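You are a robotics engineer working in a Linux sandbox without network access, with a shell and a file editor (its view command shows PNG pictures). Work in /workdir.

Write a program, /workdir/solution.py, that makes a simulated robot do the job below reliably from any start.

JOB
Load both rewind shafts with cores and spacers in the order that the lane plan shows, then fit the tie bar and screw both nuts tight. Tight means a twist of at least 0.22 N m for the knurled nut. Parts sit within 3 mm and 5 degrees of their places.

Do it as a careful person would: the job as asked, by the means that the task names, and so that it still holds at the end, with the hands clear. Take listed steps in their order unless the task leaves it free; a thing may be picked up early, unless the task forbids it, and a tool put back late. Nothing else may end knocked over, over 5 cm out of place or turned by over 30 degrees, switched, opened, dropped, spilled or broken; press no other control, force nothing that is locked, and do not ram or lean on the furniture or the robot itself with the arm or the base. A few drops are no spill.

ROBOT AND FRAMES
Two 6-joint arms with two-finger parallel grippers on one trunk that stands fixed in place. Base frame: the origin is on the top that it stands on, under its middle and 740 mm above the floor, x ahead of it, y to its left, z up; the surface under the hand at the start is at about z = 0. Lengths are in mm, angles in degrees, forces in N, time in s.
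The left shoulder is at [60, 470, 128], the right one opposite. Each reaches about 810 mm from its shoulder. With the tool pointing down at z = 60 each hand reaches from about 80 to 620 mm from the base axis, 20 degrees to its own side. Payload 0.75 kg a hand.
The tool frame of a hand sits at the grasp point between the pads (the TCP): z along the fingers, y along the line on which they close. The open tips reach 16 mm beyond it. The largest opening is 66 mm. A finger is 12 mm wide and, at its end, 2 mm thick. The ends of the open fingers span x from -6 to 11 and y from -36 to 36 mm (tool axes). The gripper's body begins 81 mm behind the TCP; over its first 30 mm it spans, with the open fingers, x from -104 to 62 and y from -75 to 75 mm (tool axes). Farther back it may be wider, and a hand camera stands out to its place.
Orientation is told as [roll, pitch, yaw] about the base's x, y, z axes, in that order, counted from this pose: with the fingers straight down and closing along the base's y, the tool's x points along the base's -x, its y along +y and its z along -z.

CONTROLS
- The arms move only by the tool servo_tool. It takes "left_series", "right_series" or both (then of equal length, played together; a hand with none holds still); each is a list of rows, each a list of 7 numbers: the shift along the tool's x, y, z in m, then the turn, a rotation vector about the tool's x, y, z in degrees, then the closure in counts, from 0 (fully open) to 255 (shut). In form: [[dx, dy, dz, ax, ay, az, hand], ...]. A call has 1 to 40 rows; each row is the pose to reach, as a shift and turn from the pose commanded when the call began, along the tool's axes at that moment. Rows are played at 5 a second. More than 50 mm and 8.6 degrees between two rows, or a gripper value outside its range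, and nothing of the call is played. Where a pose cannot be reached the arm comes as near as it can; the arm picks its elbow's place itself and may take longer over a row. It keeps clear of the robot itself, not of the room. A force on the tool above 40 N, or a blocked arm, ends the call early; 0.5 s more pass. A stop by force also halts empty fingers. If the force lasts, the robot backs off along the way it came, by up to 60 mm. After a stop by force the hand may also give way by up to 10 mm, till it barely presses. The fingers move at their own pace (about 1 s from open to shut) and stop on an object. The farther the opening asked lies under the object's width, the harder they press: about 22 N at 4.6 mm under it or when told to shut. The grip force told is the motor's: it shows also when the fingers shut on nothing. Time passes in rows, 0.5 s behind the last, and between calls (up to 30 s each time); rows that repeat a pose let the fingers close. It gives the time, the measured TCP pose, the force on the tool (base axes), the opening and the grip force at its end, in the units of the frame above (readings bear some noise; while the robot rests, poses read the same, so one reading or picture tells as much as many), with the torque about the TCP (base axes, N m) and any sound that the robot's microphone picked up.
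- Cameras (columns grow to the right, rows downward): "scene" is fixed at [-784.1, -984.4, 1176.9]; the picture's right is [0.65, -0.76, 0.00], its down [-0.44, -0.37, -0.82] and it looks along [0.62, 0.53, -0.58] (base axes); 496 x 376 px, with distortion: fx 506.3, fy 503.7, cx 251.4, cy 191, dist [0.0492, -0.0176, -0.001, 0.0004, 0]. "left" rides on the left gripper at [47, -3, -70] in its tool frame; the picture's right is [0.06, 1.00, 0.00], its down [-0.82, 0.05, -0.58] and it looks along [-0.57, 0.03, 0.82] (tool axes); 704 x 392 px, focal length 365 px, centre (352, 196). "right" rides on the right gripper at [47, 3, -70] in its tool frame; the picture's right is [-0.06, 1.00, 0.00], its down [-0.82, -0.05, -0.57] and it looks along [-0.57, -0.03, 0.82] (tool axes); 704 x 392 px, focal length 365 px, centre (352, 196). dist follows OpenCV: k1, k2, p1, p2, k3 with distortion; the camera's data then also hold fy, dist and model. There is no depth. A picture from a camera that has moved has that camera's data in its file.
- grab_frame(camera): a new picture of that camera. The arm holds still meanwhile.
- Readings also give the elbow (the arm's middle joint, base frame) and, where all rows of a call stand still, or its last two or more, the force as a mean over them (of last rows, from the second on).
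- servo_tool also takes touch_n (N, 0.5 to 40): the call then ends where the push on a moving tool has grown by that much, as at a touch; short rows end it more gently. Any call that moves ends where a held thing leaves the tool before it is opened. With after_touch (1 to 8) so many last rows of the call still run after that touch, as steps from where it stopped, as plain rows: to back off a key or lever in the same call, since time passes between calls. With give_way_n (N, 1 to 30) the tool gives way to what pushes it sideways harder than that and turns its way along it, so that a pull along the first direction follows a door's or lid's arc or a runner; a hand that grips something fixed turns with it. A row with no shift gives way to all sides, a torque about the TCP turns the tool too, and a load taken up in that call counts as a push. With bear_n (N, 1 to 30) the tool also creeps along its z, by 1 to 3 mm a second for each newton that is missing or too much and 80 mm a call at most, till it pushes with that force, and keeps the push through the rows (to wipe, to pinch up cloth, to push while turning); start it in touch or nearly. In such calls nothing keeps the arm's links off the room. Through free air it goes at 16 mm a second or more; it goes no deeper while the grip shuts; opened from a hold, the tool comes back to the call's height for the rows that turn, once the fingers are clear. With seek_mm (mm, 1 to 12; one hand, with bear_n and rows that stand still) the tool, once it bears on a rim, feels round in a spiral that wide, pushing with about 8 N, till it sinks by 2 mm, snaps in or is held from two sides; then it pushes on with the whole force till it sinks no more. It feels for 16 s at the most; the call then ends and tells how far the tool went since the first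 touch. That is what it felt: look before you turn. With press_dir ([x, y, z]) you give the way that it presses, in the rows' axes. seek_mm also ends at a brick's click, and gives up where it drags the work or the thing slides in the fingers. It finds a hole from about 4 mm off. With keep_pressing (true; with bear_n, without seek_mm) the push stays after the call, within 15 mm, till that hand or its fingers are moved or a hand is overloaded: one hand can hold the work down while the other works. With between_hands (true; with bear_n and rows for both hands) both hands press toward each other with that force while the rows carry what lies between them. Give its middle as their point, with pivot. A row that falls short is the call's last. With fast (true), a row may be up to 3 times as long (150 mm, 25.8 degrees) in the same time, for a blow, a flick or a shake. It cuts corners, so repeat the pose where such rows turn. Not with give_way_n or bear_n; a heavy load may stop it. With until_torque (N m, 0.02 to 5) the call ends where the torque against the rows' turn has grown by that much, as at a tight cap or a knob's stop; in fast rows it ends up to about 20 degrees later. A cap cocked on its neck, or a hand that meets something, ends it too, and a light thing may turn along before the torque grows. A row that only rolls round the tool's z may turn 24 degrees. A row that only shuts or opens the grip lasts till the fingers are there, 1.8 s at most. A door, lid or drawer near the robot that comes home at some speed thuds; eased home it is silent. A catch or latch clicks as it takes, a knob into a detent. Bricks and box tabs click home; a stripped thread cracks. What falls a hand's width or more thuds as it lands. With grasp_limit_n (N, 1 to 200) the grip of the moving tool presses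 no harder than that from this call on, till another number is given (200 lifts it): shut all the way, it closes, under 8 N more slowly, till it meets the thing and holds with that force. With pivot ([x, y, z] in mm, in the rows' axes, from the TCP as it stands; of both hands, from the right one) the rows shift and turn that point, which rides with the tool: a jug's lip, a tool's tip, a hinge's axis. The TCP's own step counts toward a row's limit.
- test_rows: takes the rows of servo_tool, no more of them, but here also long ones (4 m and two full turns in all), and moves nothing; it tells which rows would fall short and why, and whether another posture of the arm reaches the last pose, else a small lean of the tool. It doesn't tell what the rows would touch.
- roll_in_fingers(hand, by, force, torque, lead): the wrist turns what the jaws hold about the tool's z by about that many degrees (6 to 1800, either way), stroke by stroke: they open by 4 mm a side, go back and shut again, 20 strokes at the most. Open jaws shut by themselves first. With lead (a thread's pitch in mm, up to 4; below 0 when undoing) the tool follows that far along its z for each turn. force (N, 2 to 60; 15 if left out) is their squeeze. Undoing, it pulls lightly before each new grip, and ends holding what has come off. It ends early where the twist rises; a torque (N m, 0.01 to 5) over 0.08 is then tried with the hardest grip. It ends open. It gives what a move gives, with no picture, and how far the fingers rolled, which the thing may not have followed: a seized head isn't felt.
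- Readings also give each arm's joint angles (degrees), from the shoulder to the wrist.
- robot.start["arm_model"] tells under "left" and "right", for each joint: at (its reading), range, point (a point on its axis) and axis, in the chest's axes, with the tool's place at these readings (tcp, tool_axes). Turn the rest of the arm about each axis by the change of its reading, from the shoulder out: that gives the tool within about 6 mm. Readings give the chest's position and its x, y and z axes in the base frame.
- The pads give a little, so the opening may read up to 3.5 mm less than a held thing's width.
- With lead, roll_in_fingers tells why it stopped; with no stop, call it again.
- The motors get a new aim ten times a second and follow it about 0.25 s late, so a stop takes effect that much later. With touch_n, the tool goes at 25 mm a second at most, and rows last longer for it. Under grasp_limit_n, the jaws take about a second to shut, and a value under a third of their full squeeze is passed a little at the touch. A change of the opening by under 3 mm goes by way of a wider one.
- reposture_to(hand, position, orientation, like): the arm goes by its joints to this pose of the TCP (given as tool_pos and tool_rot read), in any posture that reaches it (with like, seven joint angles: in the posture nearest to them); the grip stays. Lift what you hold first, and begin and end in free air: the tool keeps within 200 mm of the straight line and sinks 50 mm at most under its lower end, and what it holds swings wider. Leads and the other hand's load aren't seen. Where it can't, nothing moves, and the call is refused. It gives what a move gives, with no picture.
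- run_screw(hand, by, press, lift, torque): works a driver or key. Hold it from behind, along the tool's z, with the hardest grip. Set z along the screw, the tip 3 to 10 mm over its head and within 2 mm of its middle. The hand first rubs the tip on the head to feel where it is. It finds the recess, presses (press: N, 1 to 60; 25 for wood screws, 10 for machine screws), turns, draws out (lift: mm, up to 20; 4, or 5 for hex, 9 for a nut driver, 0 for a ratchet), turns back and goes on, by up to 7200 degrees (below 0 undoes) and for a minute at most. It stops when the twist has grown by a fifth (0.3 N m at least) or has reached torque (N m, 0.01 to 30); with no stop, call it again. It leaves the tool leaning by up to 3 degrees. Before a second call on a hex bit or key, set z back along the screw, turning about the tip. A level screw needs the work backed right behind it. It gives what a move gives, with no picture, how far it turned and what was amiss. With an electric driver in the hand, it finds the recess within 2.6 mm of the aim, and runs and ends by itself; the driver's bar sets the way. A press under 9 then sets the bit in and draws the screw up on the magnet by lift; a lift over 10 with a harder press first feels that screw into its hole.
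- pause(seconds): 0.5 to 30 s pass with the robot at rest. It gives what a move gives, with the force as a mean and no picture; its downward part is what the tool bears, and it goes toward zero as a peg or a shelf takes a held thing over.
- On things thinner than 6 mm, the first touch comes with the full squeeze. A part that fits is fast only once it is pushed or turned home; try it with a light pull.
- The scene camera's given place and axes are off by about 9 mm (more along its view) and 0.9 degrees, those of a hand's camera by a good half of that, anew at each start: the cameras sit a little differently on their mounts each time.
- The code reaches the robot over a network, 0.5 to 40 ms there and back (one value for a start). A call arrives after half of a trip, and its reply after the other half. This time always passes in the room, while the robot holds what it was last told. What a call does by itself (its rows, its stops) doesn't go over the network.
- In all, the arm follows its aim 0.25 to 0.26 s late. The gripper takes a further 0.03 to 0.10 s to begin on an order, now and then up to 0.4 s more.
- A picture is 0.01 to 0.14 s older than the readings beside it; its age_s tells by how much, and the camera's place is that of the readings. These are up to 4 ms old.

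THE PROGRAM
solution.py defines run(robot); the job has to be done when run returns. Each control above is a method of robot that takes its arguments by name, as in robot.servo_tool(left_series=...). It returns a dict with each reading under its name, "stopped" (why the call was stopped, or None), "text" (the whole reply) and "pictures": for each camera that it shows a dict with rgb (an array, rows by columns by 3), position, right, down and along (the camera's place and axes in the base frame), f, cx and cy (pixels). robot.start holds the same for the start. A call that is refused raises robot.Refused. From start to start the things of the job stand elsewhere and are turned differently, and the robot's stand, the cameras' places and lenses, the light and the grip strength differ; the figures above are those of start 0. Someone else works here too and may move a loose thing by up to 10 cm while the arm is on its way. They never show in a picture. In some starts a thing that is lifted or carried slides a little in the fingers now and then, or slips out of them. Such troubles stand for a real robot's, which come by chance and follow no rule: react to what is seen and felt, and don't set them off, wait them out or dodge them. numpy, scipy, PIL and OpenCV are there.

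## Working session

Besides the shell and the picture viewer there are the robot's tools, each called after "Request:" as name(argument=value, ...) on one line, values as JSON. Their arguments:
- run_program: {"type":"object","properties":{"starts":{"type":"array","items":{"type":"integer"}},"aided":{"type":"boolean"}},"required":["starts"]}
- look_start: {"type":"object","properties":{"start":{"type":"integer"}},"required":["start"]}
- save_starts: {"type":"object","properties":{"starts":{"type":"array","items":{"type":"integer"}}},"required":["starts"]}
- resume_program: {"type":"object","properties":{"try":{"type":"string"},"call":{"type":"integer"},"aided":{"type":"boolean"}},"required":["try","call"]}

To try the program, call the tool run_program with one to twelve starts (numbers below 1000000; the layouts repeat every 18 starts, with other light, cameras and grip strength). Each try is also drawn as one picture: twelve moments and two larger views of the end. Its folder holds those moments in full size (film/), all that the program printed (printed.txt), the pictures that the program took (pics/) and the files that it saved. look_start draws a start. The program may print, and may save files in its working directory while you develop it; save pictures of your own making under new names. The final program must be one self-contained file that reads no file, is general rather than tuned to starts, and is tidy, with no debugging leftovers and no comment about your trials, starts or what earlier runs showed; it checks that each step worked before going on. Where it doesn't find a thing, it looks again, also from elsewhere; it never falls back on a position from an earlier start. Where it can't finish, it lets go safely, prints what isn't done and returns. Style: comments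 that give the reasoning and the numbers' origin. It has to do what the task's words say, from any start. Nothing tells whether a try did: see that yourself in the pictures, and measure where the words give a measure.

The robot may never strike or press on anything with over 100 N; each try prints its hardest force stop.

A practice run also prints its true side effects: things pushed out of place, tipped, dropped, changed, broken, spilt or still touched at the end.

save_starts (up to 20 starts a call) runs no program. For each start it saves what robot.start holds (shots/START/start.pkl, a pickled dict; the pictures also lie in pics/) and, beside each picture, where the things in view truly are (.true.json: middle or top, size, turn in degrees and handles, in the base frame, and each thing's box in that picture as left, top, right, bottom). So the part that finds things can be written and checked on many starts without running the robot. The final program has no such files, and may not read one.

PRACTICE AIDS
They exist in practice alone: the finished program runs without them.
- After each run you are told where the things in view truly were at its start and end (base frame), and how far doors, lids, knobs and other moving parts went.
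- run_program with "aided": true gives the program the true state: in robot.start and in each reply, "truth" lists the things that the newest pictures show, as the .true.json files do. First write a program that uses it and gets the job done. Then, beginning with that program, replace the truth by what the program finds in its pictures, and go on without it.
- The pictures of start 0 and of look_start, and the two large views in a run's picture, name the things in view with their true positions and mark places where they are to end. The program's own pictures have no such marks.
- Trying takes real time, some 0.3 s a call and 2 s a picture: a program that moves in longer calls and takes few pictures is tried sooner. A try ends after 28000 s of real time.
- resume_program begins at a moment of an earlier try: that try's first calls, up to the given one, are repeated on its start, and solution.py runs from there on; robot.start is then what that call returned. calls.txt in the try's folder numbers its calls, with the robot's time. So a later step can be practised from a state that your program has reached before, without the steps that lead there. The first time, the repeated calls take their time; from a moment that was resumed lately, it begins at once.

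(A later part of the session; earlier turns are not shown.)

```bash
cd /workdir; cat src/40_world.py src/50_arm.py
```

```text
# ---------------------------------------------------------------------------------------------
# What is known of the table
# ---------------------------------------------------------------------------------------------

# The corners of the open fingertips in the tool's frame, in the order of `fingertip_corners`.
FINGERTIPS = np.array([[x, y, 16.3] for y in (-33, 33) for x in (8.7, -1.7)])

# A loose part, the yaws at which a hand can grip it, and the round things that it is known by.
Part = namedtuple('Part', 'kind place yaws things')
# Something in the way: a box turned by `yaw`, grown sideways by `radius`, from the table to `top`.
Block = namedtuple('Block', 'place radius top half yaw', defaults=((0, 0), 0))


def lengthwise(a, b):
    yaw = bearing(a.place - b.place)
    return yaw, yaw + 180


def distance(block, points):
    flat = np.abs((points[..., :2] - block.place) @ turn(Z, block.yaw)[:2, :2]) - block.half
    return np.maximum(norm(np.maximum(flat, 0), axis=-1) - block.radius, points[..., 2] - block.top)


class Thing:
    """A round thing at one place. Once it has been moved, it is a new Thing."""

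    def __init__(self):
        self.place, self.kind, self.there = np.zeros(2), None, True
        self.sightings, self.support = [], Counter()

    def add(self, seen, place):
        """The kind is the one whose outline has most support over all sightings."""
        self.sightings.append(seen)
        self.place = self.place + (place - self.place) / len(self.sightings)
        self.support.update({kind: fit.support for kind, fit in seen.fits.items()})
        self.kind = max(self.support, key=self.support.get)

    @property
    def centre(self):
        return at_height(self.place, self.kind.foot + self.kind.height / 2)


class World:
    """The things on the table and both arms' errors, fitted together to all sightings."""

    def __init__(self, start):
        self.errors, self.fingers, self.fingertips, self.things = {}, {}, {}, []
        self.collars = {}
        for side in SIDES:
            place, axes = read_pose(start, side)
            picture = start['pictures'][side]
            view = np.column_stack([picture[name] for name in ('right', 'down', 'along')])
            self.errors[side] = ArmErrors(side, (picture['position'] - place) @ axes, axes.T @ view)

    def camera(self, shot):
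        return self.errors[shot.side].camera(shot.q)

    def present(self, kind=None):
        return [thing for thing in self.things if thing.there and kind in (None, thing.kind)]

    def calibrate(self, shots):
        """Find the things and the arms' errors from the survey's pictures."""
        for side in SIDES:
            own = [shot for shot in shots if shot.side == side]
            # What is dark in nearly all pictures is a finger.
            grey = np.percentile([shot.image.mean(2) for shot in own], 85, axis=0)
            self.fingers[side] = cv2.dilate((grey < 0.5).astype(np.uint8), np.ones((3, 3))) > 0
            corners = fingertip_corners(grey.astype(np.float32))
            if corners is not None:
                self.fingertips[side] = own[0].rays(corners)[:, :2]
        # At first the places are off by centimetres, and only the things' known heights are
        # used. Then sightings are joined, ever more strictly as the fit gets better.
        for slack, distances in ((0.3, (0, 35, 20)), (0.1, (12, 8))):
            seen = [one for shot in shots for one in self.sightings(shot, slack)]
            for within in distances:
                self.things = []
                for one in seen:
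                    self.join(one, within)
                self.adjust()
        self.things = [thing for thing in self.things if len(thing.sightings) > 1]
        pairs = self.pairs(*COLLARS.values())
        self.collars = dict(zip(COLLARS, pairs[0])) if pairs else {}

    def pairs(self, first, second):
        """Pairs of things as far apart as the shafts, the best seen first."""
        pairs = [(a, b) for a in self.present(first) for b in self.present(second)
                 if abs(norm(a.place - b.place) - SHAFT_PITCH) < 3]
        return sorted(pairs, key=lambda pair: -min(len(thing.sightings) for thing in pair))

    def parts(self, kind):
        """The loose parts of a kind. If no core seems of this height, those that nearly do."""
        if kind is HOLE:
            return [Part(kind, (a.place + b.place) / 2, lengthwise(a, b), (a, b))
                    for a, b in self.pairs(HOLE, HOLE)]
        things = self.present(kind) or [thing for thing in self.present()
                                        if thing.support[kind] > 0.5 * thing.support[thing.kind]]
        return [Part(kind, thing.place, ALL_ROUND, (thing,)) for thing in things]

    def take_in(self, shot):
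        """Add what a picture taken with the hand open shows. Gives the things seen."""
        seen = []
        for one in self.sightings(shot):
            kind, place = self.locate(one)
            if kind in COLLARS.values() or distance(self.plate(), at_height(place, 0)) > 12:
                seen.append(self.join(one, 3))
        # Where two things overlap, the less well seen one comes from a half hidden outline.
        false = {a for a, b in itertools.permutations(self.present(), 2)
                 if norm(a.place - b.place) < a.kind.outer + b.kind.outer - 5
                 and a.support[a.kind] < b.support[b.kind] and a not in self.collars.values()}
        self.things = [thing for thing in self.things if thing not in false]
        self.adjust()
        return [thing for thing in seen if thing not in false]

    def forget(self, things):
        """These are no longer there, but their sightings still tell of the arms' errors."""
        for thing in things:
            thing.there = thing in self.collars.values()

    def sightings(self, shot, slack=0.1):
        return shot.sightings(*self.camera(shot), self.fingers[shot.side], slack)

    def locate(self, seen):
        """What a sighting most likely shows, and where on the table."""
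        kind = max(seen.fits, key=lambda kind: seen.fits[kind].support)
        camera, axes = self.camera(seen)
        ray = axes @ seen.fits[kind].centre
        return kind, (camera + ray * (kind.foot + kind.height / 2 - camera[2]) / ray[2])[:2]

    def join(self, seen, within):
        """Add a sighting to the thing that it shows, or to a new one."""
        kind, place = self.locate(seen)
        near = [thing for thing in self.present()
                if norm(thing.place - place) < within and thing.kind.outer == kind.outer
                and thing.kind.colour == kind.colour]
        if not near:
            near = [Thing()]
            self.things += near
        near[0].add(seen, place)
        return near[0]

    def adjust(self):
        """Gauss-Newton on both arms' errors and all places, with little weight on outliers."""
        size = len(ArmErrors.SPREAD)
        kinds = [thing.kind for thing in self.things]
        centres = np.array([thing.centre for thing in self.things])
        for limit in (30, 10, 5, 3, 3, 3):
            normal = np.diag(np.r_[np.tile(ArmErrors.SPREAD ** -2.0, 2), np.full(centres[:, :2].size, 1e-6)])
            pull = np.zeros(len(normal))
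            for number, side in enumerate(SIDES):
                own, errors = slice(number * size, (number + 1) * size), self.errors[side]
                rows = [(i, seen.q, *seen.fits[kinds[i]][:2]) for i, thing in enumerate(self.things)
                        for seen in thing.sightings if seen.side == side and kinds[i] in seen.fits]
                if not rows:
                    raise Trouble(f'the {side} camera shows none of the parts')
                which, q, measured, weights = map(np.array, zip(*rows))

                def misses(errors, shift=0):
                    camera, axes = errors.camera(q)
                    expected = np.einsum('ni,nij->nj', centres[which] + shift - camera, axes)
                    return np.vstack([np.einsum('nij,nj->ni', weights, expected - measured),
                                      self.fingertip_misses(errors)])

                now = misses(errors)
                slopes = np.zeros((*now.shape, len(normal)))
                slopes[..., own] = np.stack([misses(errors.changed(step)) - now
                                             for step in np.eye(size) / 100], axis=-1) * 100
                for k, shift in enumerate((X, Y)):
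                    slopes[range(len(which)), :, 2 * size + 2 * which + k] = (
                        misses(errors, shift) - now)[:len(which)]
                trust = 1 / np.hypot(1, norm(now, axis=1, keepdims=True) / limit)
                slopes = (slopes * trust[..., None]).reshape(now.size, -1)
                normal += slopes.T @ slopes
                pull += slopes.T @ (now * trust).ravel()
                pull[own] += errors.values / ArmErrors.SPREAD ** 2
                self.last = getattr(self, 'last', {}); self.last[side] = (which, now)  # DEV
            step = -np.linalg.solve(normal, pull)
            self.normal = normal  # DEV
            for side, change in zip(SIDES, step[:2 * size].reshape(2, -1)):
                self.errors[side] = self.errors[side].changed(change)
            centres[:, :2] += step[2 * size:].reshape(-1, 2)
        for thing, centre in zip(self.things, centres):
            thing.place = centre[:2]

    def fingertip_misses(self, errors):
        """The fingertips tie the camera to the tool. They show to about 0.002 radians."""
        if errors.side not in self.fingertips:
            return np.zeros((0, 3))
        tips = (FINGERTIPS - errors.mount[0]) @ errors.mount[1]
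        return np.c_[(tips[:, :2] / tips[:, 2:] - self.fingertips[errors.side]) / 0.002, np.zeros(4)]

    def plate(self):
        a, b = self.collars.values()
        return Block((a.place + b.place) / 2, 0, PLATE_Z, PLATE_HALF, lengthwise(a, b)[0])

    def blocks(self, but=()):
        """All that a hand must keep off, but for these things."""
        blocks = [self.plate(), Block((0, 0), 50, 130), Block((-15, 0), 35, 600)]     # the mast
        for side in SIDES:
            blocks += [Block(SHOULDER[side][:2], 112, 20), Block(SHOULDER[side][:2], 85, 170)]
        for collar in self.collars.values():
            blocks += [Block(collar.place, 26, SHAFT_TOP_Z + 12), Block(collar.place, 12, STUD_TOP_Z)]
        for bar in self.parts(HOLE):
            if bar.things[0] not in but:
                blocks.append(Block(bar.place, 0, HOLE.foot, BAR_HALF[:2], bar.yaws[0]))
        return blocks + [Block(thing.place, thing.kind.outer, thing.kind.foot + thing.kind.height)
                         for thing in self.present() if thing not in but]


def find_header(world, shots):
    """The middle of the lane plan's green "SHAFT A" field, and the yaw that faces the board."""
    best, found = 60, None
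    for shot in shots:
        place, axes = world.camera(shot)
        edges = outline(shot.image, shot.masks['green'])
        for blob in np.unique(edges.blob):
            rays = shot.rays(edges.points[edges.blob == blob]) @ axes.T
            flat = place[:2] + rays[:, :2] / rays[:, 2:] * (HEADER_Z - place[2])
            middle, sides, angle = cv2.minAreaRect(flat.astype(np.float32))
            miss = abs(max(sides) - HEADER_WIDTH - 10)       # the slanting view adds some length
            if miss < best and 25 < min(sides) < 70 and rays[:, 2].max() < 0:
                best = miss
                found = at_height(middle, HEADER_Z), wrapped(angle + 90 * (sides[0] > sides[1]), 180)
    return found


def read_lanes(shot, camera, header, yaw):
    """The rings of each shaft from the bottom up. None unless both columns fill their shafts."""
    _, left, up = (turn(Z, yaw) @ turn(Y, BOARD_LEAN)).T
    rise, aside = np.mgrid[5:215, -60:61:2]
    names = ['brown', *SPACERS]
    lanes = {}
    for name, column in (('A', 0), ('B', -COLUMN_PITCH)):
        shown = shot.colours_at(header + rise[..., None] * up + (column + aside[..., None]) * left,
                                *camera)
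        shares = np.array([shown[colour].mean(1) for colour in names])
        rows = np.flatnonzero(shares.max(0) > 0.15)
        lanes[name] = []
        for colour, field in itertools.groupby(rows, key=lambda row: shares[:, row].argmax()):
            height = (np.ptp(list(field)) + 1) / PLAN_SCALE
            if height > 8:
                lanes[name].append(SPACERS.get(names[colour])
                                   or CORES[min(CORES, key=lambda h: abs(h - height))])
                dbg(name, names[colour], height)  # DEV
        if abs(sum(ring.height for ring in lanes[name]) - (SHAFT_TOP_Z - SEAT_Z)) > 2:
            return None
    return lanes


# ---------------------------------------------------------------------------------------------
# Moving an arm
# ---------------------------------------------------------------------------------------------

OPEN, SHUT, WIDEST, FULL_SQUEEZE = 0, 255, 66.0, 200
PINCH = np.array([3.5, 0.0, 15.0])     # the fingers toe in, so they grip here, at their tips
ON_AXIS = PINCH * Z                    # beside it, on the axis about which the wrist rolls
LOOK_Z = 42.0
TRAVEL_Z = 195.0                       # the tallest ring then hangs 28 mm over the studs


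def grip_width(kind):
    return 2 * (BAR_HALF[1] if kind is HOLE else kind.outer)


def centre_height(kind):
    return BAR_HALF[2] if kind is HOLE else kind.foot + kind.height / 2


def joint_lag(side, q, heading=0):
    """By how much the joints come to rest off their commands, as the readings show it.

    They hang under the arm's weight, and friction holds them back against the way they last
    went. At the shoulder both grow with the reach, to a centimetre at the hand.
    """
    reach = norm((link_frames(side, q)[1] - SHOULDER[side])[:2]) / 100
    hang = np.array([0, 0.36 * reach - 0.3, 0.55, 0, -0.15, 0])
    return hang - heading * np.array([0.13, 0.2 * reach + 0.15, 0.4, 0.1, 0.18, 0.18])


class Arm:
    """One arm, moved by joint angles, with its sag and friction allowed for."""

    def __init__(self, robot, side, world):
        self.robot, self.side, self.world = robot, side, world
        self.heading = np.zeros(6)         # which way each joint last went, from -1 to 1
        self.extra_lag = np.zeros(6)       # what the last free moves showed beyond `joint_lag`
        self.doubt = 0.0                   # 1 when a stop has just left the command unknown
        self.closure, self.holding, self.grip = OPEN, None, None
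        self.read(robot.start)
        self.command = self.q - joint_lag(side, self.q)

    def read(self, reply):
        self.reply = reply
        self.q = inverse(self.side, *read_pose(reply, self.side))
        self.gap = reply[f'{self.side}_finger_gap']

    @property
    def errors(self):
        return self.world.errors[self.side]

    def pose(self, point=PINCH):
        """Where this point of the tool truly is, and the tool's axes."""
        place, axes = self.errors.tool(self.q)
        return place + axes @ point, axes

    @property
    def foot(self):
        """The middle of the held part's underside, in the tool's frame."""
        return self.grip.centre - centre_height(self.holding) * Z @ hand_axes(0, self.grip.lean)

    def outward(self, place):
        return bearing(place[:2] - SHOULDER[self.side][:2])

    def joints(self, place, axes, point=PINCH):
        return self.errors.joints(place - axes @ point, axes)

    def send(self, rows, command, **options):
        """Play rows that lead to this joint command. False if the call ended early."""
        rows = [[*map(float, row), self.closure] for row in rows]
        self.read(self.robot.servo_tool(**{f'{self.side}_series': rows}, **options))
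        whole = not self.reply['stopped'] and 'out of reach' not in self.reply['text']
        if not whole: dbg('STOPPED', [l for l in self.reply['text'].split('\n') if not l.startswith(('left_', 'right_', 'chest', 'time')) and 'joints allow' not in l])  # DEV
        self.command = np.array(command)
        if not whole:
            self.command, self.doubt = self.q - joint_lag(self.side, self.q) - self.extra_lag, 1.0
        # The pads give, so the opening may read 3.5 mm under the part's width.
        if self.holding and not -5.5 < self.gap - grip_width(self.holding) < 2:
            dbg('SLIPPED', self.holding.name, self.gap, self.pose()[0])  # DEV
            self.release()
            raise Slipped('a part slipped out of the fingers')
        return whole

    def rows(self, commands):
        """Joint commands as shifts and turns from the pose commanded now."""
        place, axes = forward(self.side, self.command)
        places, turns = forward(self.side, np.array(commands))
        return np.c_[(places - place) @ axes / 1000, to_rotvec(axes.T @ turns)]

    def follow(self, path, speed=35.0, free=True):
        """Go through these joint angles at `speed` mm a row. False if it was stopped."""
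        stops, last = [self.command], self.q
        for q in path:
            self.heading = np.clip(self.heading + (q - last) / 0.04, -1, 1)
            stops.append(q - joint_lag(self.side, q, self.heading) - self.extra_lag)
            last = q
        stops = np.clip(stops, JOINT_LOW - 6, JOINT_HIGH + 3)
        places, turns = forward(self.side, stops)
        angles = norm(to_rotvec(turns[:-1].transpose(0, 2, 1) @ turns[1:]), axis=1)
        # A row may turn 8.6 degrees. The last rows are short, so that nothing overshoots.
        cost = np.r_[0, np.cumsum(np.maximum(norm(np.diff(places, axis=0), axis=1) / speed,
                                             angles / 7.5) + 1e-6)]
        steps = np.r_[np.ones(int(cost[-1])), 0.7, 0.35, 0.1, 0]
        marks = np.cumsum(steps) / steps.sum() * cost[-1]
        rows = np.array([np.interp(marks, cost, column) for column in stops.T]).T
        # 22 rows keep a call's rotation vectors under half a turn.
        for part in np.array_split(rows, -(-len(rows) // 22)):
            if not self.send(self.rows(part), part[-1]):
                return False
        if free:
            self.command += 0.6 * self.doubt * (self.q - last)
            self.extra_lag += 0.6 * (1 - self.doubt) * (self.q - last)
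            self.doubt *= 0.8
        return True

    def line(self, start, end, point=PINCH):
        """Joint angles along the straight line between two poses, every 5 mm or 3 degrees."""
        turned = to_rotvec(end[1] @ start[1].T)
        count = int(max(norm(end[0] - start[0]) / 5, norm(turned) / 3)) + 2
        return [self.joints(start[0] + share * (end[0] - start[0]),
                            from_rotvec(share * turned) @ start[1], point)
                for share in np.linspace(0, 1, count)[1:]]

    def move(self, place, axes=None, point=PINCH, speed=25.0, free=True):
        """Bring a point of the tool straight to a place; with no axes the hand doesn't turn."""
        start = self.pose(point)
        end = place, start[1] if axes is None else axes
        return self.follow(self.line(start, end, point), speed, free)

    def eased(self, place, axes, point=PINCH, elbow=28):
        """These axes, leaning outward as far as it takes to keep the elbow's angle at a place."""
        across = unit(np.cross(place - SHOULDER[self.side], Z))
        for _ in range(80):
            if self.joints(place, axes, point)[2] < elbow:
                axes = turn(across, 0.5) @ axes
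        return axes

    def aloft(self, place, axes):
        """This pose at travelling height."""
        place = at_height(place, max(place[2], TRAVEL_Z))
        return place, self.eased(place, axes, elbow=35)

    def travel(self, place, axes):
        """Go up, over the shafts and straight down to a pose. False if it was stopped."""
        start, over = self.aloft(*self.pose()), self.aloft(place, axes)
        path, end = self.line(self.pose(), start), self.joints(*over)
        for q in np.linspace(path[-1], end, int(np.abs(end - path[-1]).max() / 3) + 2)[1:]:
            tcp, turned = self.errors.tool(q)
            dip = max(TRAVEL_Z - (tcp + turned @ PINCH)[2], 0)
            path.append(self.errors.joints(tcp + dip * Z, turned))
        axes = self.eased(place, axes, elbow=JOINT_LOW[2])
        return self.follow(path) and (place[2] >= TRAVEL_Z or self.move(place, axes))

    def settle(self, place, axes, point=PINCH, aside=0.5, above=3.0):
        """Bring a point of the tool to a place, to within `aside` sideways and `above` in height.

        The shoulder sticks most, so where a slight tilt of the hand will do, it is left alone.
        """
        def misses(q):
            tcp, turned = self.errors.tool(q)
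            return (np.r_[tcp + turned @ point - place, to_rotvec(turned @ axes.T)]
                    / (aside, aside, above, 1, 1, aside))

        lag_before, too_high = self.extra_lag.copy(), 0
        for n in range(14):
            now = misses(self.q)
            dbg('  settle', n, now * (aside, aside, above, 1, 1, aside), self.extra_lag, self.q[2].round())  # DEV
            if max(norm(now[:2]), *abs(now)) < max(1, n / 4):      # ask less of joints that stick
                return True
            too_high = too_high + 1 if n and now[2] * above > 6.5 else 0
            if too_high == 2:                      # it rests on something: don't press
                self.extra_lag = lag_before
                return False
            free = np.delete(np.eye(6), 1, axis=0) / 10
            slopes = np.column_stack([misses(self.q + step) - now for step in free])
            q = self.q - np.linalg.lstsq(slopes, now, rcond=None)[0] @ free
            if not (self.follow([q]) if abs(misses(q)).max() < 0.7 and abs(q - self.q).max() < 1.5
                    else self.move(place, axes, point, speed=15)):
                return False
        return False

    @property
    def rolled(self):
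        """The last joint's angle, clockwise when the fingers point down."""
        return MIRROR[self.side] * self.q[5]

    @property
    def twist(self):
        """The torque with which the hand turns what it holds clockwise, in N m."""
        return -np.dot(self.reply[f'{self.side}_moment'], forward(self.side, self.q)[1][:, 2])

    def roll(self, by, step=24.0, **options):
        """Turn the last joint alone, `step` degrees a row. False if it was stopped."""
        rows = np.linspace(0, by * np.eye(6)[5], int(abs(by) / step) + 2)[1:]
        self.heading[5] = np.sign(MIRROR[self.side] * by)
        return self.send(rows, self.command + MIRROR[self.side] * rows[-1], **options)

    def grasp(self, kind, foot, squeeze):
        """Shut on a part whose foot is at this place. That takes up to two seconds."""
        self.closure, self.holding = SHUT, kind
        self.send(np.zeros((8, 6)), self.command, grasp_limit_n=squeeze)
        tcp, axes = self.pose(np.zeros(3))
        centre = (foot + centre_height(kind) * Z - tcp) @ axes
        dbg('gripped', self.gap, self.reply[f'{self.side}_grip_force'], centre)  # DEV
        self.grip = Grip(centre * (1, 0, 1), np.degrees(np.arctan2(-axes[2, 0], -axes[2, 2])))

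    def release(self, opening=WIDEST):
        self.closure, self.holding = round(SHUT * (1 - opening / WIDEST)), None
        self.send(np.zeros((6, 6)), self.command)

    def clear_of_itself(self, place, axes):
        """Whether the robot will let the pinch come here, with 6 mm to spare toward its base."""
        q = self.joints(place + 6 * unit(at_height(SHOULDER[self.side] - place, 0)), axes)
        rows = [[*row, self.closure] for row in self.rows([q]).tolist()]
        return "robot's body" not in self.robot.test_rows(**{f'{self.side}_series': rows})['text']

    def shoot(self):
        return Shot(self.side, self.q, self.robot.grab_frame(camera=self.side)['pictures'][self.side])


def read_pose(reply, side):
    angles = Rotation.from_euler('xyz', reply[f'{side}_tool_rot'], degrees=True)
    return np.array(reply[f'{side}_tool_pos']), angles.as_matrix() @ FINGERS_DOWN


# ---------------------------------------------------------------------------------------------
# Choosing how a hand stands
# ---------------------------------------------------------------------------------------------

def hand_points():
    """Points all over the open hand, from the pinch, in the tool's axes."""
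    points = []
    for low, high in (((-22, -75, -111), (22, 75, -81)),        # the fingers' rail
                      ((-33, -40, -200), (33, 40, -81)),        # the motor and the wrist
                      ((-104, -21, -140), (-33, 21, -100)),     # the bracket in front
                      ((33, -10, -90), (62, 10, -68))):         # the camera
        points += itertools.product(*(np.linspace(a, b, int((b - a) / 16) + 2)
                                      for a, b in zip(low, high)))
    for z in np.linspace(-80, 16, 9):                           # the fingers taper to their tips
        back, front, outer = (np.interp(z, (-40, 16), ends) for ends in ((-25, -3), (25, 10), (57, 36)))
        points += itertools.product(np.linspace(back, front, 3), (-outer, -33, 33, outer), [z])
    return np.array(points) - PINCH


HAND = hand_points()


def looking_place(place, yaw, lean):
    """Where the pinch waits for a last look: over all parts, and back so that the whole part shows."""
    back = 8 + (LOOK_Z - place[2]) * np.tan(np.radians(lean))
    return at_height(place, LOOK_Z) - back * turn(Z, yaw) @ X


def stances(arm, places, yaws, lean, blocks):
    """Costs and yaws, best first, with which the pinch reaches these places (the lowest first)."""
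    # The boards stand at least 50 mm behind any part, and lean away from it.
    board_x = max(places[0][0] + 48, 470)
    blocks = [block for block in blocks if distance(block, at_height(places[0], 0)) < 220]
    found = []
    for yaw in yaws:
        axes = hand_axes(yaw, lean)
        postures = [arm.joints(place, axes) for place in places]
        if not all(map(reachable, postures)):
            continue
        points = places[0] + HAND @ axes.T
        if places[0][2] < LOOK_Z:
            points = np.vstack([points, looking_place(places[0], yaw, lean) + HAND @ axes.T])
        before_boards = ([board_x, 0, 0] - points) @ turn(Y, BOARD_LEAN)[:, 0]
        room = np.min([before_boards, *(distance(block, points) for block in blocks)])
        _, _, elbow, twist, pitch, roll = postures[-1]
        if room > 4:
            found.append((abs(lean) / 8 + max(55 - elbow, 0) / 8 + abs(twist) / 30 + (roll / 120) ** 2
                          + max(pitch - 112, 30 - pitch, 0) / 5 + max(22 - room, 0) ** 2 / 60, yaw))
    return sorted(found)
```

```bash
cd /workdir; head -c 29000 src/60_job.py
```

```text
# ---------------------------------------------------------------------------------------------
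# The job
# ---------------------------------------------------------------------------------------------

# Where the left hand looks from (x, y, z, yaw, lean); the right hand does the mirror image. The
# views cover all that an arm reaches twice over, and turn the wrist enough to show its errors.
SURVEY = ((340, 360, 290, -150, 0), (380, 180, 290, -135, 0), (320, 240, 290, -75, -12),
          (180, 270, 290, -90, -12), (290, 130, 200, -55, 20), (330, 90, 200, -100, 0),
          (200, 120, 290, -15, -12), (180, 240, 290, 0, -12), (300, 270, 250, 0, 15),
          (340, 150, 290, 70, -12), (320, 200, 290, 95, -12), (260, 510, 290, -30, -12))
PARKED = (260, 510, 290, -30, -12)
LEANS = range(-24, 41, 8)
DETOUR_COST = 10       # of putting a part down on its way, in the units of `best_stance`
ATTEMPTS = 8
LIGHT_SQUEEZE = 7      # N; a card core gives 0.1 mm a newton, and has 1.2 mm of play on its shaft
LOWEST_PINCH = STUD_TOP_Z - 88     # any lower over a shaft, the stud would meet the palm
NUDGES = 1.3 * np.array([(0, 0), (0, 0), (1, 0), (-1, 0), (0, 1), (0, -1), (1, 1), (-1, -1)])
NUT_OPENING = 2 * NUT.outer + 14
STROKE = 155           # the wrist rolls 175 degrees either way
# N m as read. The 0.22 asked are sure from ENOUGH on: friction and noise add 0.05 each.
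SNUG, ENOUGH, TIGHT = 0.12, 0.32, 0.4


def grip_height(kind):
    """The pinch's height over a part's foot: deep enough to hold, and clear of the table."""
    return 4.0 if kind is HOLE else 8.0 if kind is NUT else max(kind.height - 14.0, 6.0)


def squeeze_for(kind):
    return LIGHT_SQUEEZE if kind in CORES.values() else FULL_SQUEEZE


class Job:
    def __init__(self, robot):
        self.robot = robot
        self.world = World(robot.start)
        self.arms = [Arm(robot, side, self.world) for side in SIDES]
        self.arm = self.arms[1]                    # the one at work; the other one is parked

    # ----- Looking -----

    def use(self, arm):
        if arm is not self.arm:
            self.view(*PARKED)
            arm.read(self.arm.reply)
            self.arm = arm

    def nearest_arm(self, place):
        return min(self.arms, key=lambda arm: norm(place[:2] - SHOULDER[arm.side][:2]))

    def go(self, place, axes):
        if not (self.arm.travel(place, axes) or self.arm.travel(place, axes)):
            raise Trouble(f'the {self.arm.side} arm was stopped on its way')

    def view(self, x, y, z, yaw, lean):
        own = -MIRROR[self.arm.side]
        self.go(np.array([x, own * y, z], float), hand_axes(own * yaw, lean))

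    def survey(self, aside=0):
        """Pictures of the whole table; `aside` turns all views by that many degrees."""
        for arm in self.arms:
            self.use(arm)
            for x, y, z, yaw, lean in SURVEY:
                self.view(x, y, z, yaw + aside, lean)
                yield arm.shoot()

    def get_bearings(self):
        """Survey the table and read the lane plan."""
        shots = []
        for aside in (0, 15, -15):
            shots += self.survey(aside)
            self.world.calibrate(shots)
            header = find_header(self.world, shots)
            if self.world.collars and header:
                break
        else:
            raise Trouble('the shafts or the lane plan are not to be seen')
        dbg([(t.kind.name, t.place.round(1).tolist(), len(t.sightings)) for t in self.world.things])  # DEV
        for back, aside in ((290, 0), (250, 30), (320, -30)):
            middle, yaw = header
            place = at_height(middle + turn(Z, yaw) @ (-back, aside - COLUMN_PITCH / 2, 0), 250)
            self.use(self.nearest_arm(place))
            self.go(place, hand_axes(yaw, 17))
            shots.append(self.arm.shoot())
            header = find_header(self.world, shots)
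            lanes = read_lanes(shots[-1], self.world.camera(shots[-1]), *header)
            if lanes:
                return lanes
        raise Trouble('the lane plan could not be read')

    def look(self):
        return self.world.take_in(self.arm.shoot())

    def look_everywhere(self, aside):
        self.world.forget(self.world.things)
        for shot in self.survey(aside):
            self.world.take_in(shot)

    def search(self, kind, near):
        """Look all round a place till a part of this kind shows that wasn't known."""
        known, outward = set(self.world.things), self.arm.outward(near)
        for yaw in outward + np.array([0, 35, -35, 90, -90]):
            for back, lean in ((120, -5), (190, 5)):
                place, axes = at_height(near, 270) - back * turn(Z, yaw) @ X, hand_axes(yaw, lean)
                if reachable(self.arm.joints(place, axes)) and 130 < place[0] < 470:
                    self.go(place, axes)
                    self.look()
                    break
            if any(set(part.things) - known for part in self.world.parts(kind)):
                return

    # ----- Fetching a part -----

    def plan(self, kind, goal, yaws):
        """The cheapest way to take a part of this kind: (part, arm, yaw, lean, yaw at the goal).

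        `goal` lists the places that the pinch must then reach, at one of `yaws`. The last value
        is None where the part must first be put down nearer to the goal.
        """
        options = []
        for arm, lean in itertools.product(self.arms, LEANS):
            if kind is NUT:                        # the wrist will turn it, so no lean will do
                ways = [(0, arm.outward(goal[0]))] * (lean == 0 and arm is self.nearest_arm(goal[0]))
            else:
                ways = stances(arm, goal, yaws, lean, self.goal_blocks(goal[0]))
            onward, goal_yaw = min([*ways, (DETOUR_COST, None)], key=lambda way: way[0])
            for part in self.world.parts(kind):
                places = [at_height(part.place, z) for z in (grip_height(kind), LOOK_Z)]
                doubt = 2 / min(len(thing.sightings) for thing in part.things)
                options += [(cost + onward + doubt, part, arm, yaw, lean, goal_yaw) for cost, yaw
                            in stances(arm, places, part.yaws, lean, self.world.blocks(part.things))]
        for _, part, arm, yaw, lean, goal_yaw in sorted(options, key=lambda option: option[0]):
            dbg('plan', kind.name, _, part.place, arm.side, yaw, lean, goal_yaw)  # DEV
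            if arm.clear_of_itself(at_height(part.place, grip_height(kind)), hand_axes(yaw, lean)):
                return part, arm, yaw, lean, goal_yaw
        return None

    def goal_blocks(self, place):
        """What is in the way at a place on the fixture. The fingers pass the shaft under them."""
        return [block for block in self.world.blocks()
                if norm(block.place - place[:2]) > 5 or block.top == STUD_TOP_Z]

    def install(self, kind, goal, yaws, fit):
        """Fetch a part and let `fit(yaw)` fit it. If that fails, put it down and take it anew."""
        other_views = [10, -10]
        for _ in range(ATTEMPTS):
            while not (plan := self.plan(kind, goal, yaws)):
                if not other_views:
                    raise Trouble(f'no {kind.name} lies where a hand can take it')
                self.look_everywhere(other_views.pop())
            part, arm, yaw, lean, goal_yaw = plan
            self.use(arm)
            if not self.pick(part, yaw, lean):
                continue
            if goal_yaw is not None:
                self.go(at_height(goal[0], TRAVEL_Z), hand_axes(goal_yaw, lean))
                if fit(goal_yaw):
                    return
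            self.search(kind, self.put_down(goal[0]))
        raise Trouble(f'the {kind.name} does not go on')

    def pick(self, part, yaw, lean):
        """Grip a part where it lies. False if it has been moved or the hand doesn't get there."""
        arm, kind, axes = self.arm, part.kind, hand_axes(yaw, lean)
        top = kind.foot + kind.height
        self.go(looking_place(at_height(part.place, grip_height(kind)), yaw, lean), axes)
        seen = [thing for thing in self.look() if thing in part.things]
        if not seen:
            dbg('NOT THERE', [(t.kind.name, t.place) for t in self.world.things[-2:]])  # DEV
            self.world.forget(part.things)
            if all(norm(other.place - part.place) > 130 for other in self.world.parts(kind)):
                self.search(kind, part.place)
        if not seen or seen[0].kind is not kind:
            return False
        middle = at_height(np.mean([thing.place for thing in part.things], axis=0), 0)
        # A nut has to lie on the axis about which the wrist will turn it.
        point, aside = (ON_AXIS, 0.5) if kind is NUT else (PINCH, 1)
        if not (arm.settle(middle + (top + 10) * Z, axes, point, 2, 4)
                and arm.settle(middle + grip_height(kind) * Z, axes, point, aside, 1.5)):
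            return False
        self.world.forget(part.things)
        arm.grasp(kind, middle, squeeze_for(kind))
        return True

    def put_down(self, goal):
        """Put the held part on a free spot where the arm nearest to `goal` can take it upright."""
        arm, kind, blocks = self.arm, self.arm.holding, self.world.blocks()
        taker, lean = self.nearest_arm(goal), arm.grip.lean
        options = []
        for spot in itertools.product(range(130, 420, 25), range(-300, 301, 25)):
            places = [at_height(spot, z) for z in (grip_height(kind), 60)]
            ends = places[0] + np.outer((-60, 0, 60), Y) * (kind is HOLE)
            room = min(distance(block, ends).min() for block in blocks)
            if room > 40 and taker.joints(places[1], hand_axes(0))[2] > 40:
                options.append((norm(places[0] - goal) / 10 - min(room, 75), places))
        for _, places in sorted(options, key=lambda option: option[0]):
            ways = stances(arm, places, (-90, 90) if kind is HOLE else ALL_ROUND, lean, blocks)
            cost, yaw = min(ways, default=(np.inf, None))
            if cost < abs(lean) / 8 + 4 and arm.clear_of_itself(places[0], hand_axes(yaw, lean)):
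                break
        else:
            raise Trouble(f'there is no room to put the {kind.name} down')
        place = at_height(places[0], 0)
        dbg('put down', place, yaw)  # DEV
        self.go(place + 55 * Z, hand_axes(yaw, lean))
        self.line_up(yaw, place + 8 * Z, aside=3)
        self.lower(place, 5)
        arm.release()
        return place

    # ----- Handling the held part -----

    def measure(self):
        """See how the part lies in the fingers now. False if it should show but doesn't."""
        arm, grip = self.arm, self.arm.grip
        camera, view = arm.errors.mount
        axes = hand_axes(-grip.skew, grip.lean).T
        off = arm.shoot().fit_part(arm.holding, (grip.centre - camera) @ view, view.T @ axes)
        if off is not None:
            arm.grip = Grip(grip.centre + axes @ off[:3], grip.lean + off[3], grip.skew + off[4])
        return off is not None or arm.holding is NUT       # a nut is lost against the dark bar

    def line_up(self, yaw, place, aside=0.6):
        """Hold the part level with its foot at a place. It may slide, so look after each move."""
        arm = self.arm
        self.measure()
        for _ in range(4):
            axes = hand_axes(yaw - arm.grip.skew, arm.grip.lean)
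            if arm.holding is NUT and place[2] > SHAFT_TOP_Z:      # the stud will level it
                axes = arm.eased(place, hand_axes(yaw), arm.foot)
            if not (reachable(arm.joints(place, axes, arm.foot), beyond=2)
                    and arm.settle(place, axes, arm.foot, aside)):
                dbg('NO LINE UP', arm.joints(place, axes, arm.foot))  # DEV
                break
            before = arm.grip
            if self.measure() and norm(np.hstack(arm.grip) - np.hstack(before)) < 1.2:
                return True
        return False

    def lower(self, place, speed):
        """Take the held part's foot to a place. Gives by how much it stays above that."""
        arm = self.arm
        arm.move(place, None, arm.foot, speed, free=False)
        dbg('lowered', place[2], arm.pose(arm.foot)[0] - place, arm.gap, [(t['centre'], t['tilt']) for t in arm.reply.get('truth', []) if norm(t['centre'] - arm.pose(arm.grip.centre)[0]) < 14])  # DEV
        return arm.pose(arm.foot)[0][2] - place[2]

    def ease_on(self, place, most):
        """Push the held part down to a place. False if it sticks, or tips by over `most` degrees."""
        level = self.arm.grip.lean
        for beyond in (4, 10):                     # the soft arm pushes with about 2 N a mm
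            there = self.lower(place - beyond * Z, 3) < beyond
            if not self.measure() or abs(self.arm.grip.lean - level) > most:
                dbg('TIPPED', self.arm.grip.lean - level)  # DEV
                return False
            if there:
                return True
        return False

    # ----- Rings -----

    def load_ring(self, kind, collar, foot):
        """Put a ring on a shaft, with its foot at the height `foot`."""
        lowest = max(foot + 1.5, LOWEST_PINCH - grip_height(kind))
        goal = [at_height(collar.place, z) for z in (lowest + grip_height(kind), STUD_TOP_Z)]
        high = None
        for attempt in range(ATTEMPTS):
            with suppress(Slipped):                # it may well have slipped onto its shaft
                if high is None:
                    self.install(kind, goal, ALL_ROUND, partial(self.slide_on, collar, lowest))
                else:
                    self.take_off(kind, collar, 45 * (-1) ** attempt)
            last_held = self.arm.pose()[0]
            high = self.ring_too_high(kind, collar, foot)
            if high is None:
                self.search(kind, last_held)
            elif high < 9:
                return
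        raise Trouble(f'the {kind.name} does not come down on its shaft')

    def take_off(self, kind, collar, aside):
        """Lift off a ring that hangs askew on top of its shaft, and put it down on the table."""
        arm, top = self.arm, at_height(collar.place, SHAFT_TOP_Z)
        axes = arm.eased(top + 40 * Z, hand_axes(arm.outward(top) + aside))
        self.go(top + 40 * Z, axes)
        if (arm.settle(top + 40 * Z, axes, aside=2)
                and arm.settle(top - 20 * Z, axes, aside=3)):      # down to its lower side
            arm.grasp(kind, top - 12 * Z, FULL_SQUEEZE)
            self.lower(top + 20 * Z, 4)
            self.put_down(top)

    def slide_on(self, collar, lowest, yaw):
        """Guide the held ring down a shaft, and let go with its foot at the height `lowest`."""
        # A ring that meets the shaft's taper with its near side tips in the fingers and wedges.
        # Met with its far side, the wrist gives way. So the aim is short of the middle.
        ahead, short = turn(Z, yaw) @ X, 1.2
        for _ in range(4):
            aim = at_height(collar.place, SHAFT_TOP_Z) - short * ahead
            if not self.line_up(yaw, aim + 8 * Z):
                break
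            level = self.arm.grip
            if self.ease_on(aim - 13 * Z, 5):
                self.lower(at_height(aim, lowest), 8)
                self.arm.release()
                return True
            short += np.clip((self.arm.grip.lean - level.lean) / 8, -1.2, 1.2)
            self.lower(aim + 16 * Z, 5)
        return False

    def ring_too_high(self, kind, collar, foot):
        """How far over `foot` the ring's colour begins on the shaft. None if it isn't there."""
        yaw = self.arm.outward(collar.place)
        self.go(at_height(collar.place, TRAVEL_Z) - 130 * turn(Z, yaw) @ X, hand_axes(yaw))
        shot = self.arm.shoot()
        self.world.take_in(shot)
        camera = self.world.camera(shot)
        near_side = at_height(collar.place + kind.outer * unit(camera[0][:2] - collar.place), 0)
        points = near_side + np.outer(np.arange(foot, STUD_TOP_Z), Z)
        shown = shot.colours_at(points[None], *camera)[kind.colour][0]
        dbg('SEATED', ''.join('.#'[int(v)] for v in shown))  # DEV
        return next((high for high in range(len(shown) - 8) if shown[high:high + 8].all()), None)

    # ----- The tie bar -----

    def fit_bar(self):
        plate = self.world.plate()
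        goal = [at_height(plate.place, z + grip_height(HOLE)) for z in (SHAFT_TOP_Z, STUD_TOP_Z + 8)]
        for _ in range(ATTEMPTS):
            with suppress(Slipped):
                self.install(HOLE, goal, (plate.yaw, plate.yaw + 180), self.lay_bar)
            if self.bar_seated():
                return
            self.search(HOLE, self.arm.pose()[0])
        raise Trouble('the tie bar keeps slipping')

    def lay_bar(self, yaw):
        """Lower the held bar over both studs, and let go."""
        middle = self.world.plate().place
        for nudge in NUDGES:
            aim = at_height(middle + nudge, STUD_TOP_Z)
            if not self.line_up(yaw, aim + 8 * Z, aside=0.5):
                break
            # With one end on top of its stud, the bar tips in the fingers by about 10 degrees.
            if self.ease_on(aim - 6 * Z, 3):
                self.lower(at_height(middle, SHAFT_TOP_Z + 1), 4)
                self.arm.release()
                return True
            dbg('BAR AGAIN')  # DEV
            self.lower(aim + 18 * Z, 5)
        return False

    def bar_seated(self):
        """Whether the hand, where it has let go, sees the bar lie level on the shafts."""
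        shot, plate = self.arm.shoot(), self.world.plate()
        camera, view = self.world.camera(shot)
        axes = turn(Z, bearing(view[:, 2]) + wrapped(plate.yaw - bearing(view[:, 2]), 180))
        centre = at_height(plate.place, SHAFT_TOP_Z + BAR_HALF[2])
        off = shot.fit_part(HOLE, (centre - camera) @ view, view.T @ axes)
        return off is not None and np.abs(off).max() < 4

    # ----- The nuts -----

    def screw_nut(self, collar):
        goal = [at_height(collar.place, STUD_TOP_Z)]
        for _ in range(ATTEMPTS):
            with suppress(Slipped):                # it may well have slipped onto its stud
                self.install(NUT, goal, None, partial(self.start_nut, collar))
            last_held = self.arm.pose()[0]
            if norm(last_held[:2] - collar.place) < 30 and self.run_down(collar):
                return self.tighten(collar)
            self.search(NUT, last_held)
        raise Trouble('the nut keeps slipping')

    def start_nut(self, collar, yaw):
        """Set the held nut on its stud, turn it till it bears a light pull, and let go."""
        arm = self.arm
        for nudge in NUDGES:
            aim = at_height(collar.place + nudge, STUD_TOP_Z)
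            if not self.line_up(yaw, aim + 6 * Z):
                break
            self.lower(aim - 7 * Z, 3)
            before, rest = arm.rolled, at_height(aim, arm.pose(arm.foot)[0][2])
            runs_free = arm.roll(STROKE - before, until_torque=SNUG)       # else it is cocked
            if runs_free and self.lower(rest + 9 * Z, 3) < -4.5:
                self.lower(rest, 3)
                arm.release(NUT_OPENING)
                return True
            dbg('NUT AGAIN')  # DEV
            arm.roll(before - 90 - arm.rolled)
            self.lower(rest + 13 * Z, 3)
        return False

    def grip_nut(self, collar, foot, squeeze):
        """Wind the open hand back and take hold of the nut on this stud."""
        arm, place = self.arm, at_height(collar.place, foot + grip_height(NUT))
        arm.roll(-STROKE - arm.rolled)
        axes = arm.eased(place, hand_axes(bearing(-arm.pose()[1][:, 0])), ON_AXIS)
        arm.settle(place, axes, ON_AXIS, 1, 2)
        arm.grasp(NUT, at_height(place, foot), squeeze)

    def run_down(self, collar):
        """Turn the nut down with a light grip till it is snug. False if the stud bears none."""
        arm, foot = self.arm, THREAD_START_Z
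        for _ in range(14):
            with suppress(Slipped):
                self.grip_nut(collar, max(foot, NUT_SEAT_Z), LIGHT_SQUEEZE + 1)
                before = arm.rolled
                runs_free = arm.roll(STROKE - before, until_torque=SNUG)
                foot -= (arm.rolled - before) / 360 * THREAD_LEAD
                dbg('stroke', foot, self.arm.twist, [(t['centre'], t['tilt']) for t in self.arm.reply.get('truth', []) if 'nut' in t['name']])  # DEV
                arm.release(NUT_OPENING)
                if not runs_free and foot < NUT_SEAT_Z + 1.5:
                    return True
            if foot == THREAD_START_Z:
                return False
        raise Trouble('the nut does not come down on the tie bar')

    def tighten(self, collar):
        """Turn on in small steps, reading the twist, and stop before the fingers slip off."""
        arm = self.arm
        for _ in range(4):
            with suppress(Slipped):
                self.grip_nut(collar, NUT_SEAT_Z, FULL_SQUEEZE)
                gap, twists = arm.gap, [0, 0]
                while np.mean(twists[-2:]) < TIGHT and arm.gap > gap - 1.5 and arm.rolled < 0:
                    arm.roll(2.5)
                    twists.append(arm.twist)
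                dbg('TIGHT', np.array(twists), arm.rolled + STROKE, arm.gap - gap)  # DEV
                arm.release()
                if np.convolve(twists, (0.5, 0.5)).max() > ENOUGH:
                    return
        raise Trouble('the nut does not get tight')

    def check_nut(self, collar):
        """Try a nut once more: drawing down the bar's other end may have eased it."""
        self.use(self.nearest_arm(collar.place))
        self.go(at_height(collar.place, STUD_TOP_Z + 12), hand_axes(self.arm.outward(collar.place)))
        self.tighten(collar)

    # ----- The whole job -----

    def steps(self, lanes):
        """The steps in the leaflet's order: the rings level by level, the bar, the nuts."""
        collars, steps = self.world.collars, []
        for level in range(max(map(len, lanes.values()))):
            for shaft, rings in lanes.items():
                if level < len(rings):
                    foot = SEAT_Z + sum(ring.height for ring in rings[:level])
                    steps.append((f'{rings[level].name} on shaft {shaft}',
                                  partial(self.load_ring, rings[level], collars[shaft], foot)))
        steps.append(('tie bar', self.fit_bar))
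        steps += [(f'nut {shaft}', partial(self.screw_nut, collars[shaft])) for shaft in 'AB']
        return steps + [('last check of nut A', partial(self.check_nut, collars['A']))]

    def withdraw(self):
        """Put down what is still held, and take the hand clear."""
        with suppress(Trouble):
            if self.arm.holding:
                self.put_down(self.arm.pose()[0])
        self.arm.release()
        self.view(*PARKED)


def run(robot):
    job = Job(robot)
    steps = [('the whole job', None)]
    try:
        steps = job.steps(job.get_bearings())
        while steps:
            dbg('STEP', steps[0][0]); pickle.dump(job_state(job), open(f'state{14 - len(steps)}.pkl', 'wb'))  # DEV
            steps[0][1]()
            steps.pop(0)
    except (Trouble, robot.Refused) as trouble:
        dbg(traceback.format_exc())  # DEV
        print(f'Stopped: {trouble}. Not done: {", ".join(name for name, _ in steps)}.')
    with suppress(Trouble, robot.Refused):
        job.withdraw()
```

```bash
cd /workdir; tail -c +29001 src/60_job.py
```

```text
(no output)
```

```bash
cd /workdir; ls runs | tail -14; cat dev/f1.py; cat dev/ev.sh; cat dev/rec.py; cat dev/build.sh; cat dev/load.py; cat dev/show.py
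```

```text
020_start21
020_start22
020_start23
020_start24
020_start26
020_start27
020_start28
020_start7
021_start10
021_start13
021_start14
022_start10
022_start13
022_start14

# fault injection: rings are let go off-centre over their shaft; only the first 6 steps run
_slide = Job.slide_on; _steps = Job.steps; _done = set(); _rng = np.random.default_rng()
def _bad_slide(self, collar, lowest, yaw):
    key = (id(collar), lowest, self.arm.holding)
    if key in _done: return _slide(self, collar, lowest, yaw)
    _done.add(key); off = turn(Z, _rng.uniform(0, 360)) @ X * _rng.uniform(3, 11); z = _rng.uniform(130, 160)
    self.line_up(yaw, at_height(collar.place, z) + off, 2)
    dbg('INJECT', off, z); self.arm.release(); raise Slipped('test')
Job.slide_on = _bad_slide
Job.steps = lambda self, lanes: _steps(self, lanes)[:10]
_high = Job.ring_too_high
def _h(self, kind, collar, foot):
    r = _high(self, kind, collar, foot); dbg('HIGH', r, [(t['name'], t['centre'], t['tilt']) for t in LOG[-1][2].get('truth', []) if 'centre' in t and norm(t['centre'][:2] - collar.place) < 60 and (t['centre'][2] > foot or t['tilt'] > 4)]); return r
Job.ring_too_high = _h
#!/bin/bash
for d in /workdir/runs/$1*; do echo "== $(basename $d) $(tail -1 $d/out.txt | cut -c1-60)"; grep -E "STOPPED|SLIPPED|TIPPED|AGAIN|NO LINE|NOT THERE|put down|Trouble|Error|fit .* 0\.[0-5][0-9]*$|fit .* 0\.6[0-2]?$" $d/out.txt | grep -v "torque grew" | cut -c1-${2:-150}; done


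# ---- development recorder ----
import pickle, contextlib, traceback, time, sys, builtins
LOG = []
class Rec:
    def __init__(s, robot): s.r = robot; s.start = robot.start; s.Refused = robot.Refused; LOG.append(('start', {}, robot.start))
    def __getattr__(s, n):
        f = getattr(s.r, n)
        def g(**k):
            r = f(**k); LOG.append((n, k, r)); return r
        return g
np.set_printoptions(precision=2, suppress=True, linewidth=200)
_out = None
def dbg(*a):
    global _out
    _out = _out or open('out.txt', 'w')
    t = next((r['time_s'] for n, k, r in LOG[::-1] if 'time_s' in r), 0)
    builtins.print(f'[{len(LOG)-1} {t:.0f}s]', *[np.round(x, 2) if isinstance(x, float) else x for x in a], file=_out, flush=True)
_run = run
def run(robot):
    t0 = time.time(); c0 = time.process_time()
    try: _run(Rec(robot))
    except BaseException:
        dbg(traceback.format_exc()); raise
    finally:
        pickle.dump(LOG, open('log.pkl', 'wb')); dbg('real', time.time() - t0, 'cpu', time.process_time() - c0)
def job_state(job):
    w = job.world
    return dict(err={k: (e.given_mount, e.values) for k, e in w.errors.items()}, fingers=w.fingers, tips=w.fingertips,
        things=[(t.place, t.there, [(s.side, s.q, {ROUNDS.index(k): tuple(f) for k, f in s.fits.items()}) for s in t.sightings]) for t in w.things],
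        collars={k: w.things.index(t) for k, t in w.collars.items()}, arm=job.arms.index(job.arm), call=len(LOG) - 1,
        arms=[{k: np.copy(getattr(a, k)) for k in ('extra_lag', 'heading', 'command')} for a in job.arms])
def restore(job, S):
    w = job.world; w.errors = {k: ArmErrors(k, *m, v) for k, (m, v) in S['err'].items()}; w.fingers = S['fingers']; w.fingertips = S['tips']; w.things = []
    for place, there, ss in S['things']:
        t = Thing(); w.things.append(t)
        for side, q, fits in ss: t.add(Sighting(side, q, {ROUNDS[k]: Fit(*f) for k, f in fits.items()}), place)
        t.there = there
    w.collars = {k: w.things[i] for k, i in S['collars'].items()}; job.arm = job.arms[S['arm']]
    for a, d in zip(job.arms, S['arms']): a.__dict__.update(d)
#!/bin/bash
# build.sh dev|final [extra file]
cd /workdir
if [ "$1" = final ]; then cat src/*.py | grep -v '# DEV$' > solution.py; else cat src/*.py $2 dev/rec.py > solution.py; fi
python3 -m py_compile solution.py && wc -l solution.py
import glob, pickle, sys
exec(''.join(open(f).read() for f in sorted(glob.glob('/workdir/src/*.py'))))
np.set_printoptions(precision=2, suppress=True, linewidth=200)
def log(name): return pickle.load(open(f'/workdir/runs/{name}/log.pkl','rb'))
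def shots_of(L, upto=None):
    out=[]; last=L[0][2]
    for i,e in enumerate(L[:upto]):
        n,k,r=e[:3]
        if 'time_s' in r: last=r
        for side in SIDES:
            if side in r.get('pictures',{}):
                s=Shot(side,inverse(side,*read_pose(last,side)),r['pictures'][side]); s.i=i; s.gap=last[side+'_finger_gap']; out.append(s)
    return out
def truth_of(L):
    T={}
    for e in L:
        for t in e[2].get('truth',[]):
            if 'centre' in t: T[t['name'],tuple(t['centre'])]=t
    return list(T.values())
def dbg(*a): print(*a)
#!/usr/bin/env python3
"""show.py cols scale run:call,call ... -> pics/out.png"""
import sys, pickle, cv2, numpy as np
cols, sc = int(sys.argv[1]), float(sys.argv[2]); ims=[]
for a in sys.argv[3:]:
    run, calls = a.split(':'); L=pickle.load(open(f'/workdir/runs/{run}/log.pkl','rb'))
    for c in calls.split(','):
        for cam,p in L[int(c)][2]['pictures'].items():
            im=cv2.resize(p['rgb'][...,::-1],None,fx=sc,fy=sc,interpolation=cv2.INTER_CUBIC if sc>1 else cv2.INTER_AREA).copy()
            cv2.putText(im,f'{run}:{c} {cam}',(3,12),0,0.45,(0,255,255),1); ims.append(im)
h=max(i.shape[0] for i in ims); w=max(i.shape[1] for i in ims)
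ims=[np.pad(i,((0,h-i.shape[0]+2),(0,w-i.shape[1]+2),(0,0))) for i in ims]
while len(ims)%cols: ims.append(np.zeros_like(ims[0]))
cv2.imwrite('/workdir/pics/out.png',np.vstack([np.hstack(ims[i:i+cols]) for i in range(0,len(ims),cols)]))
```

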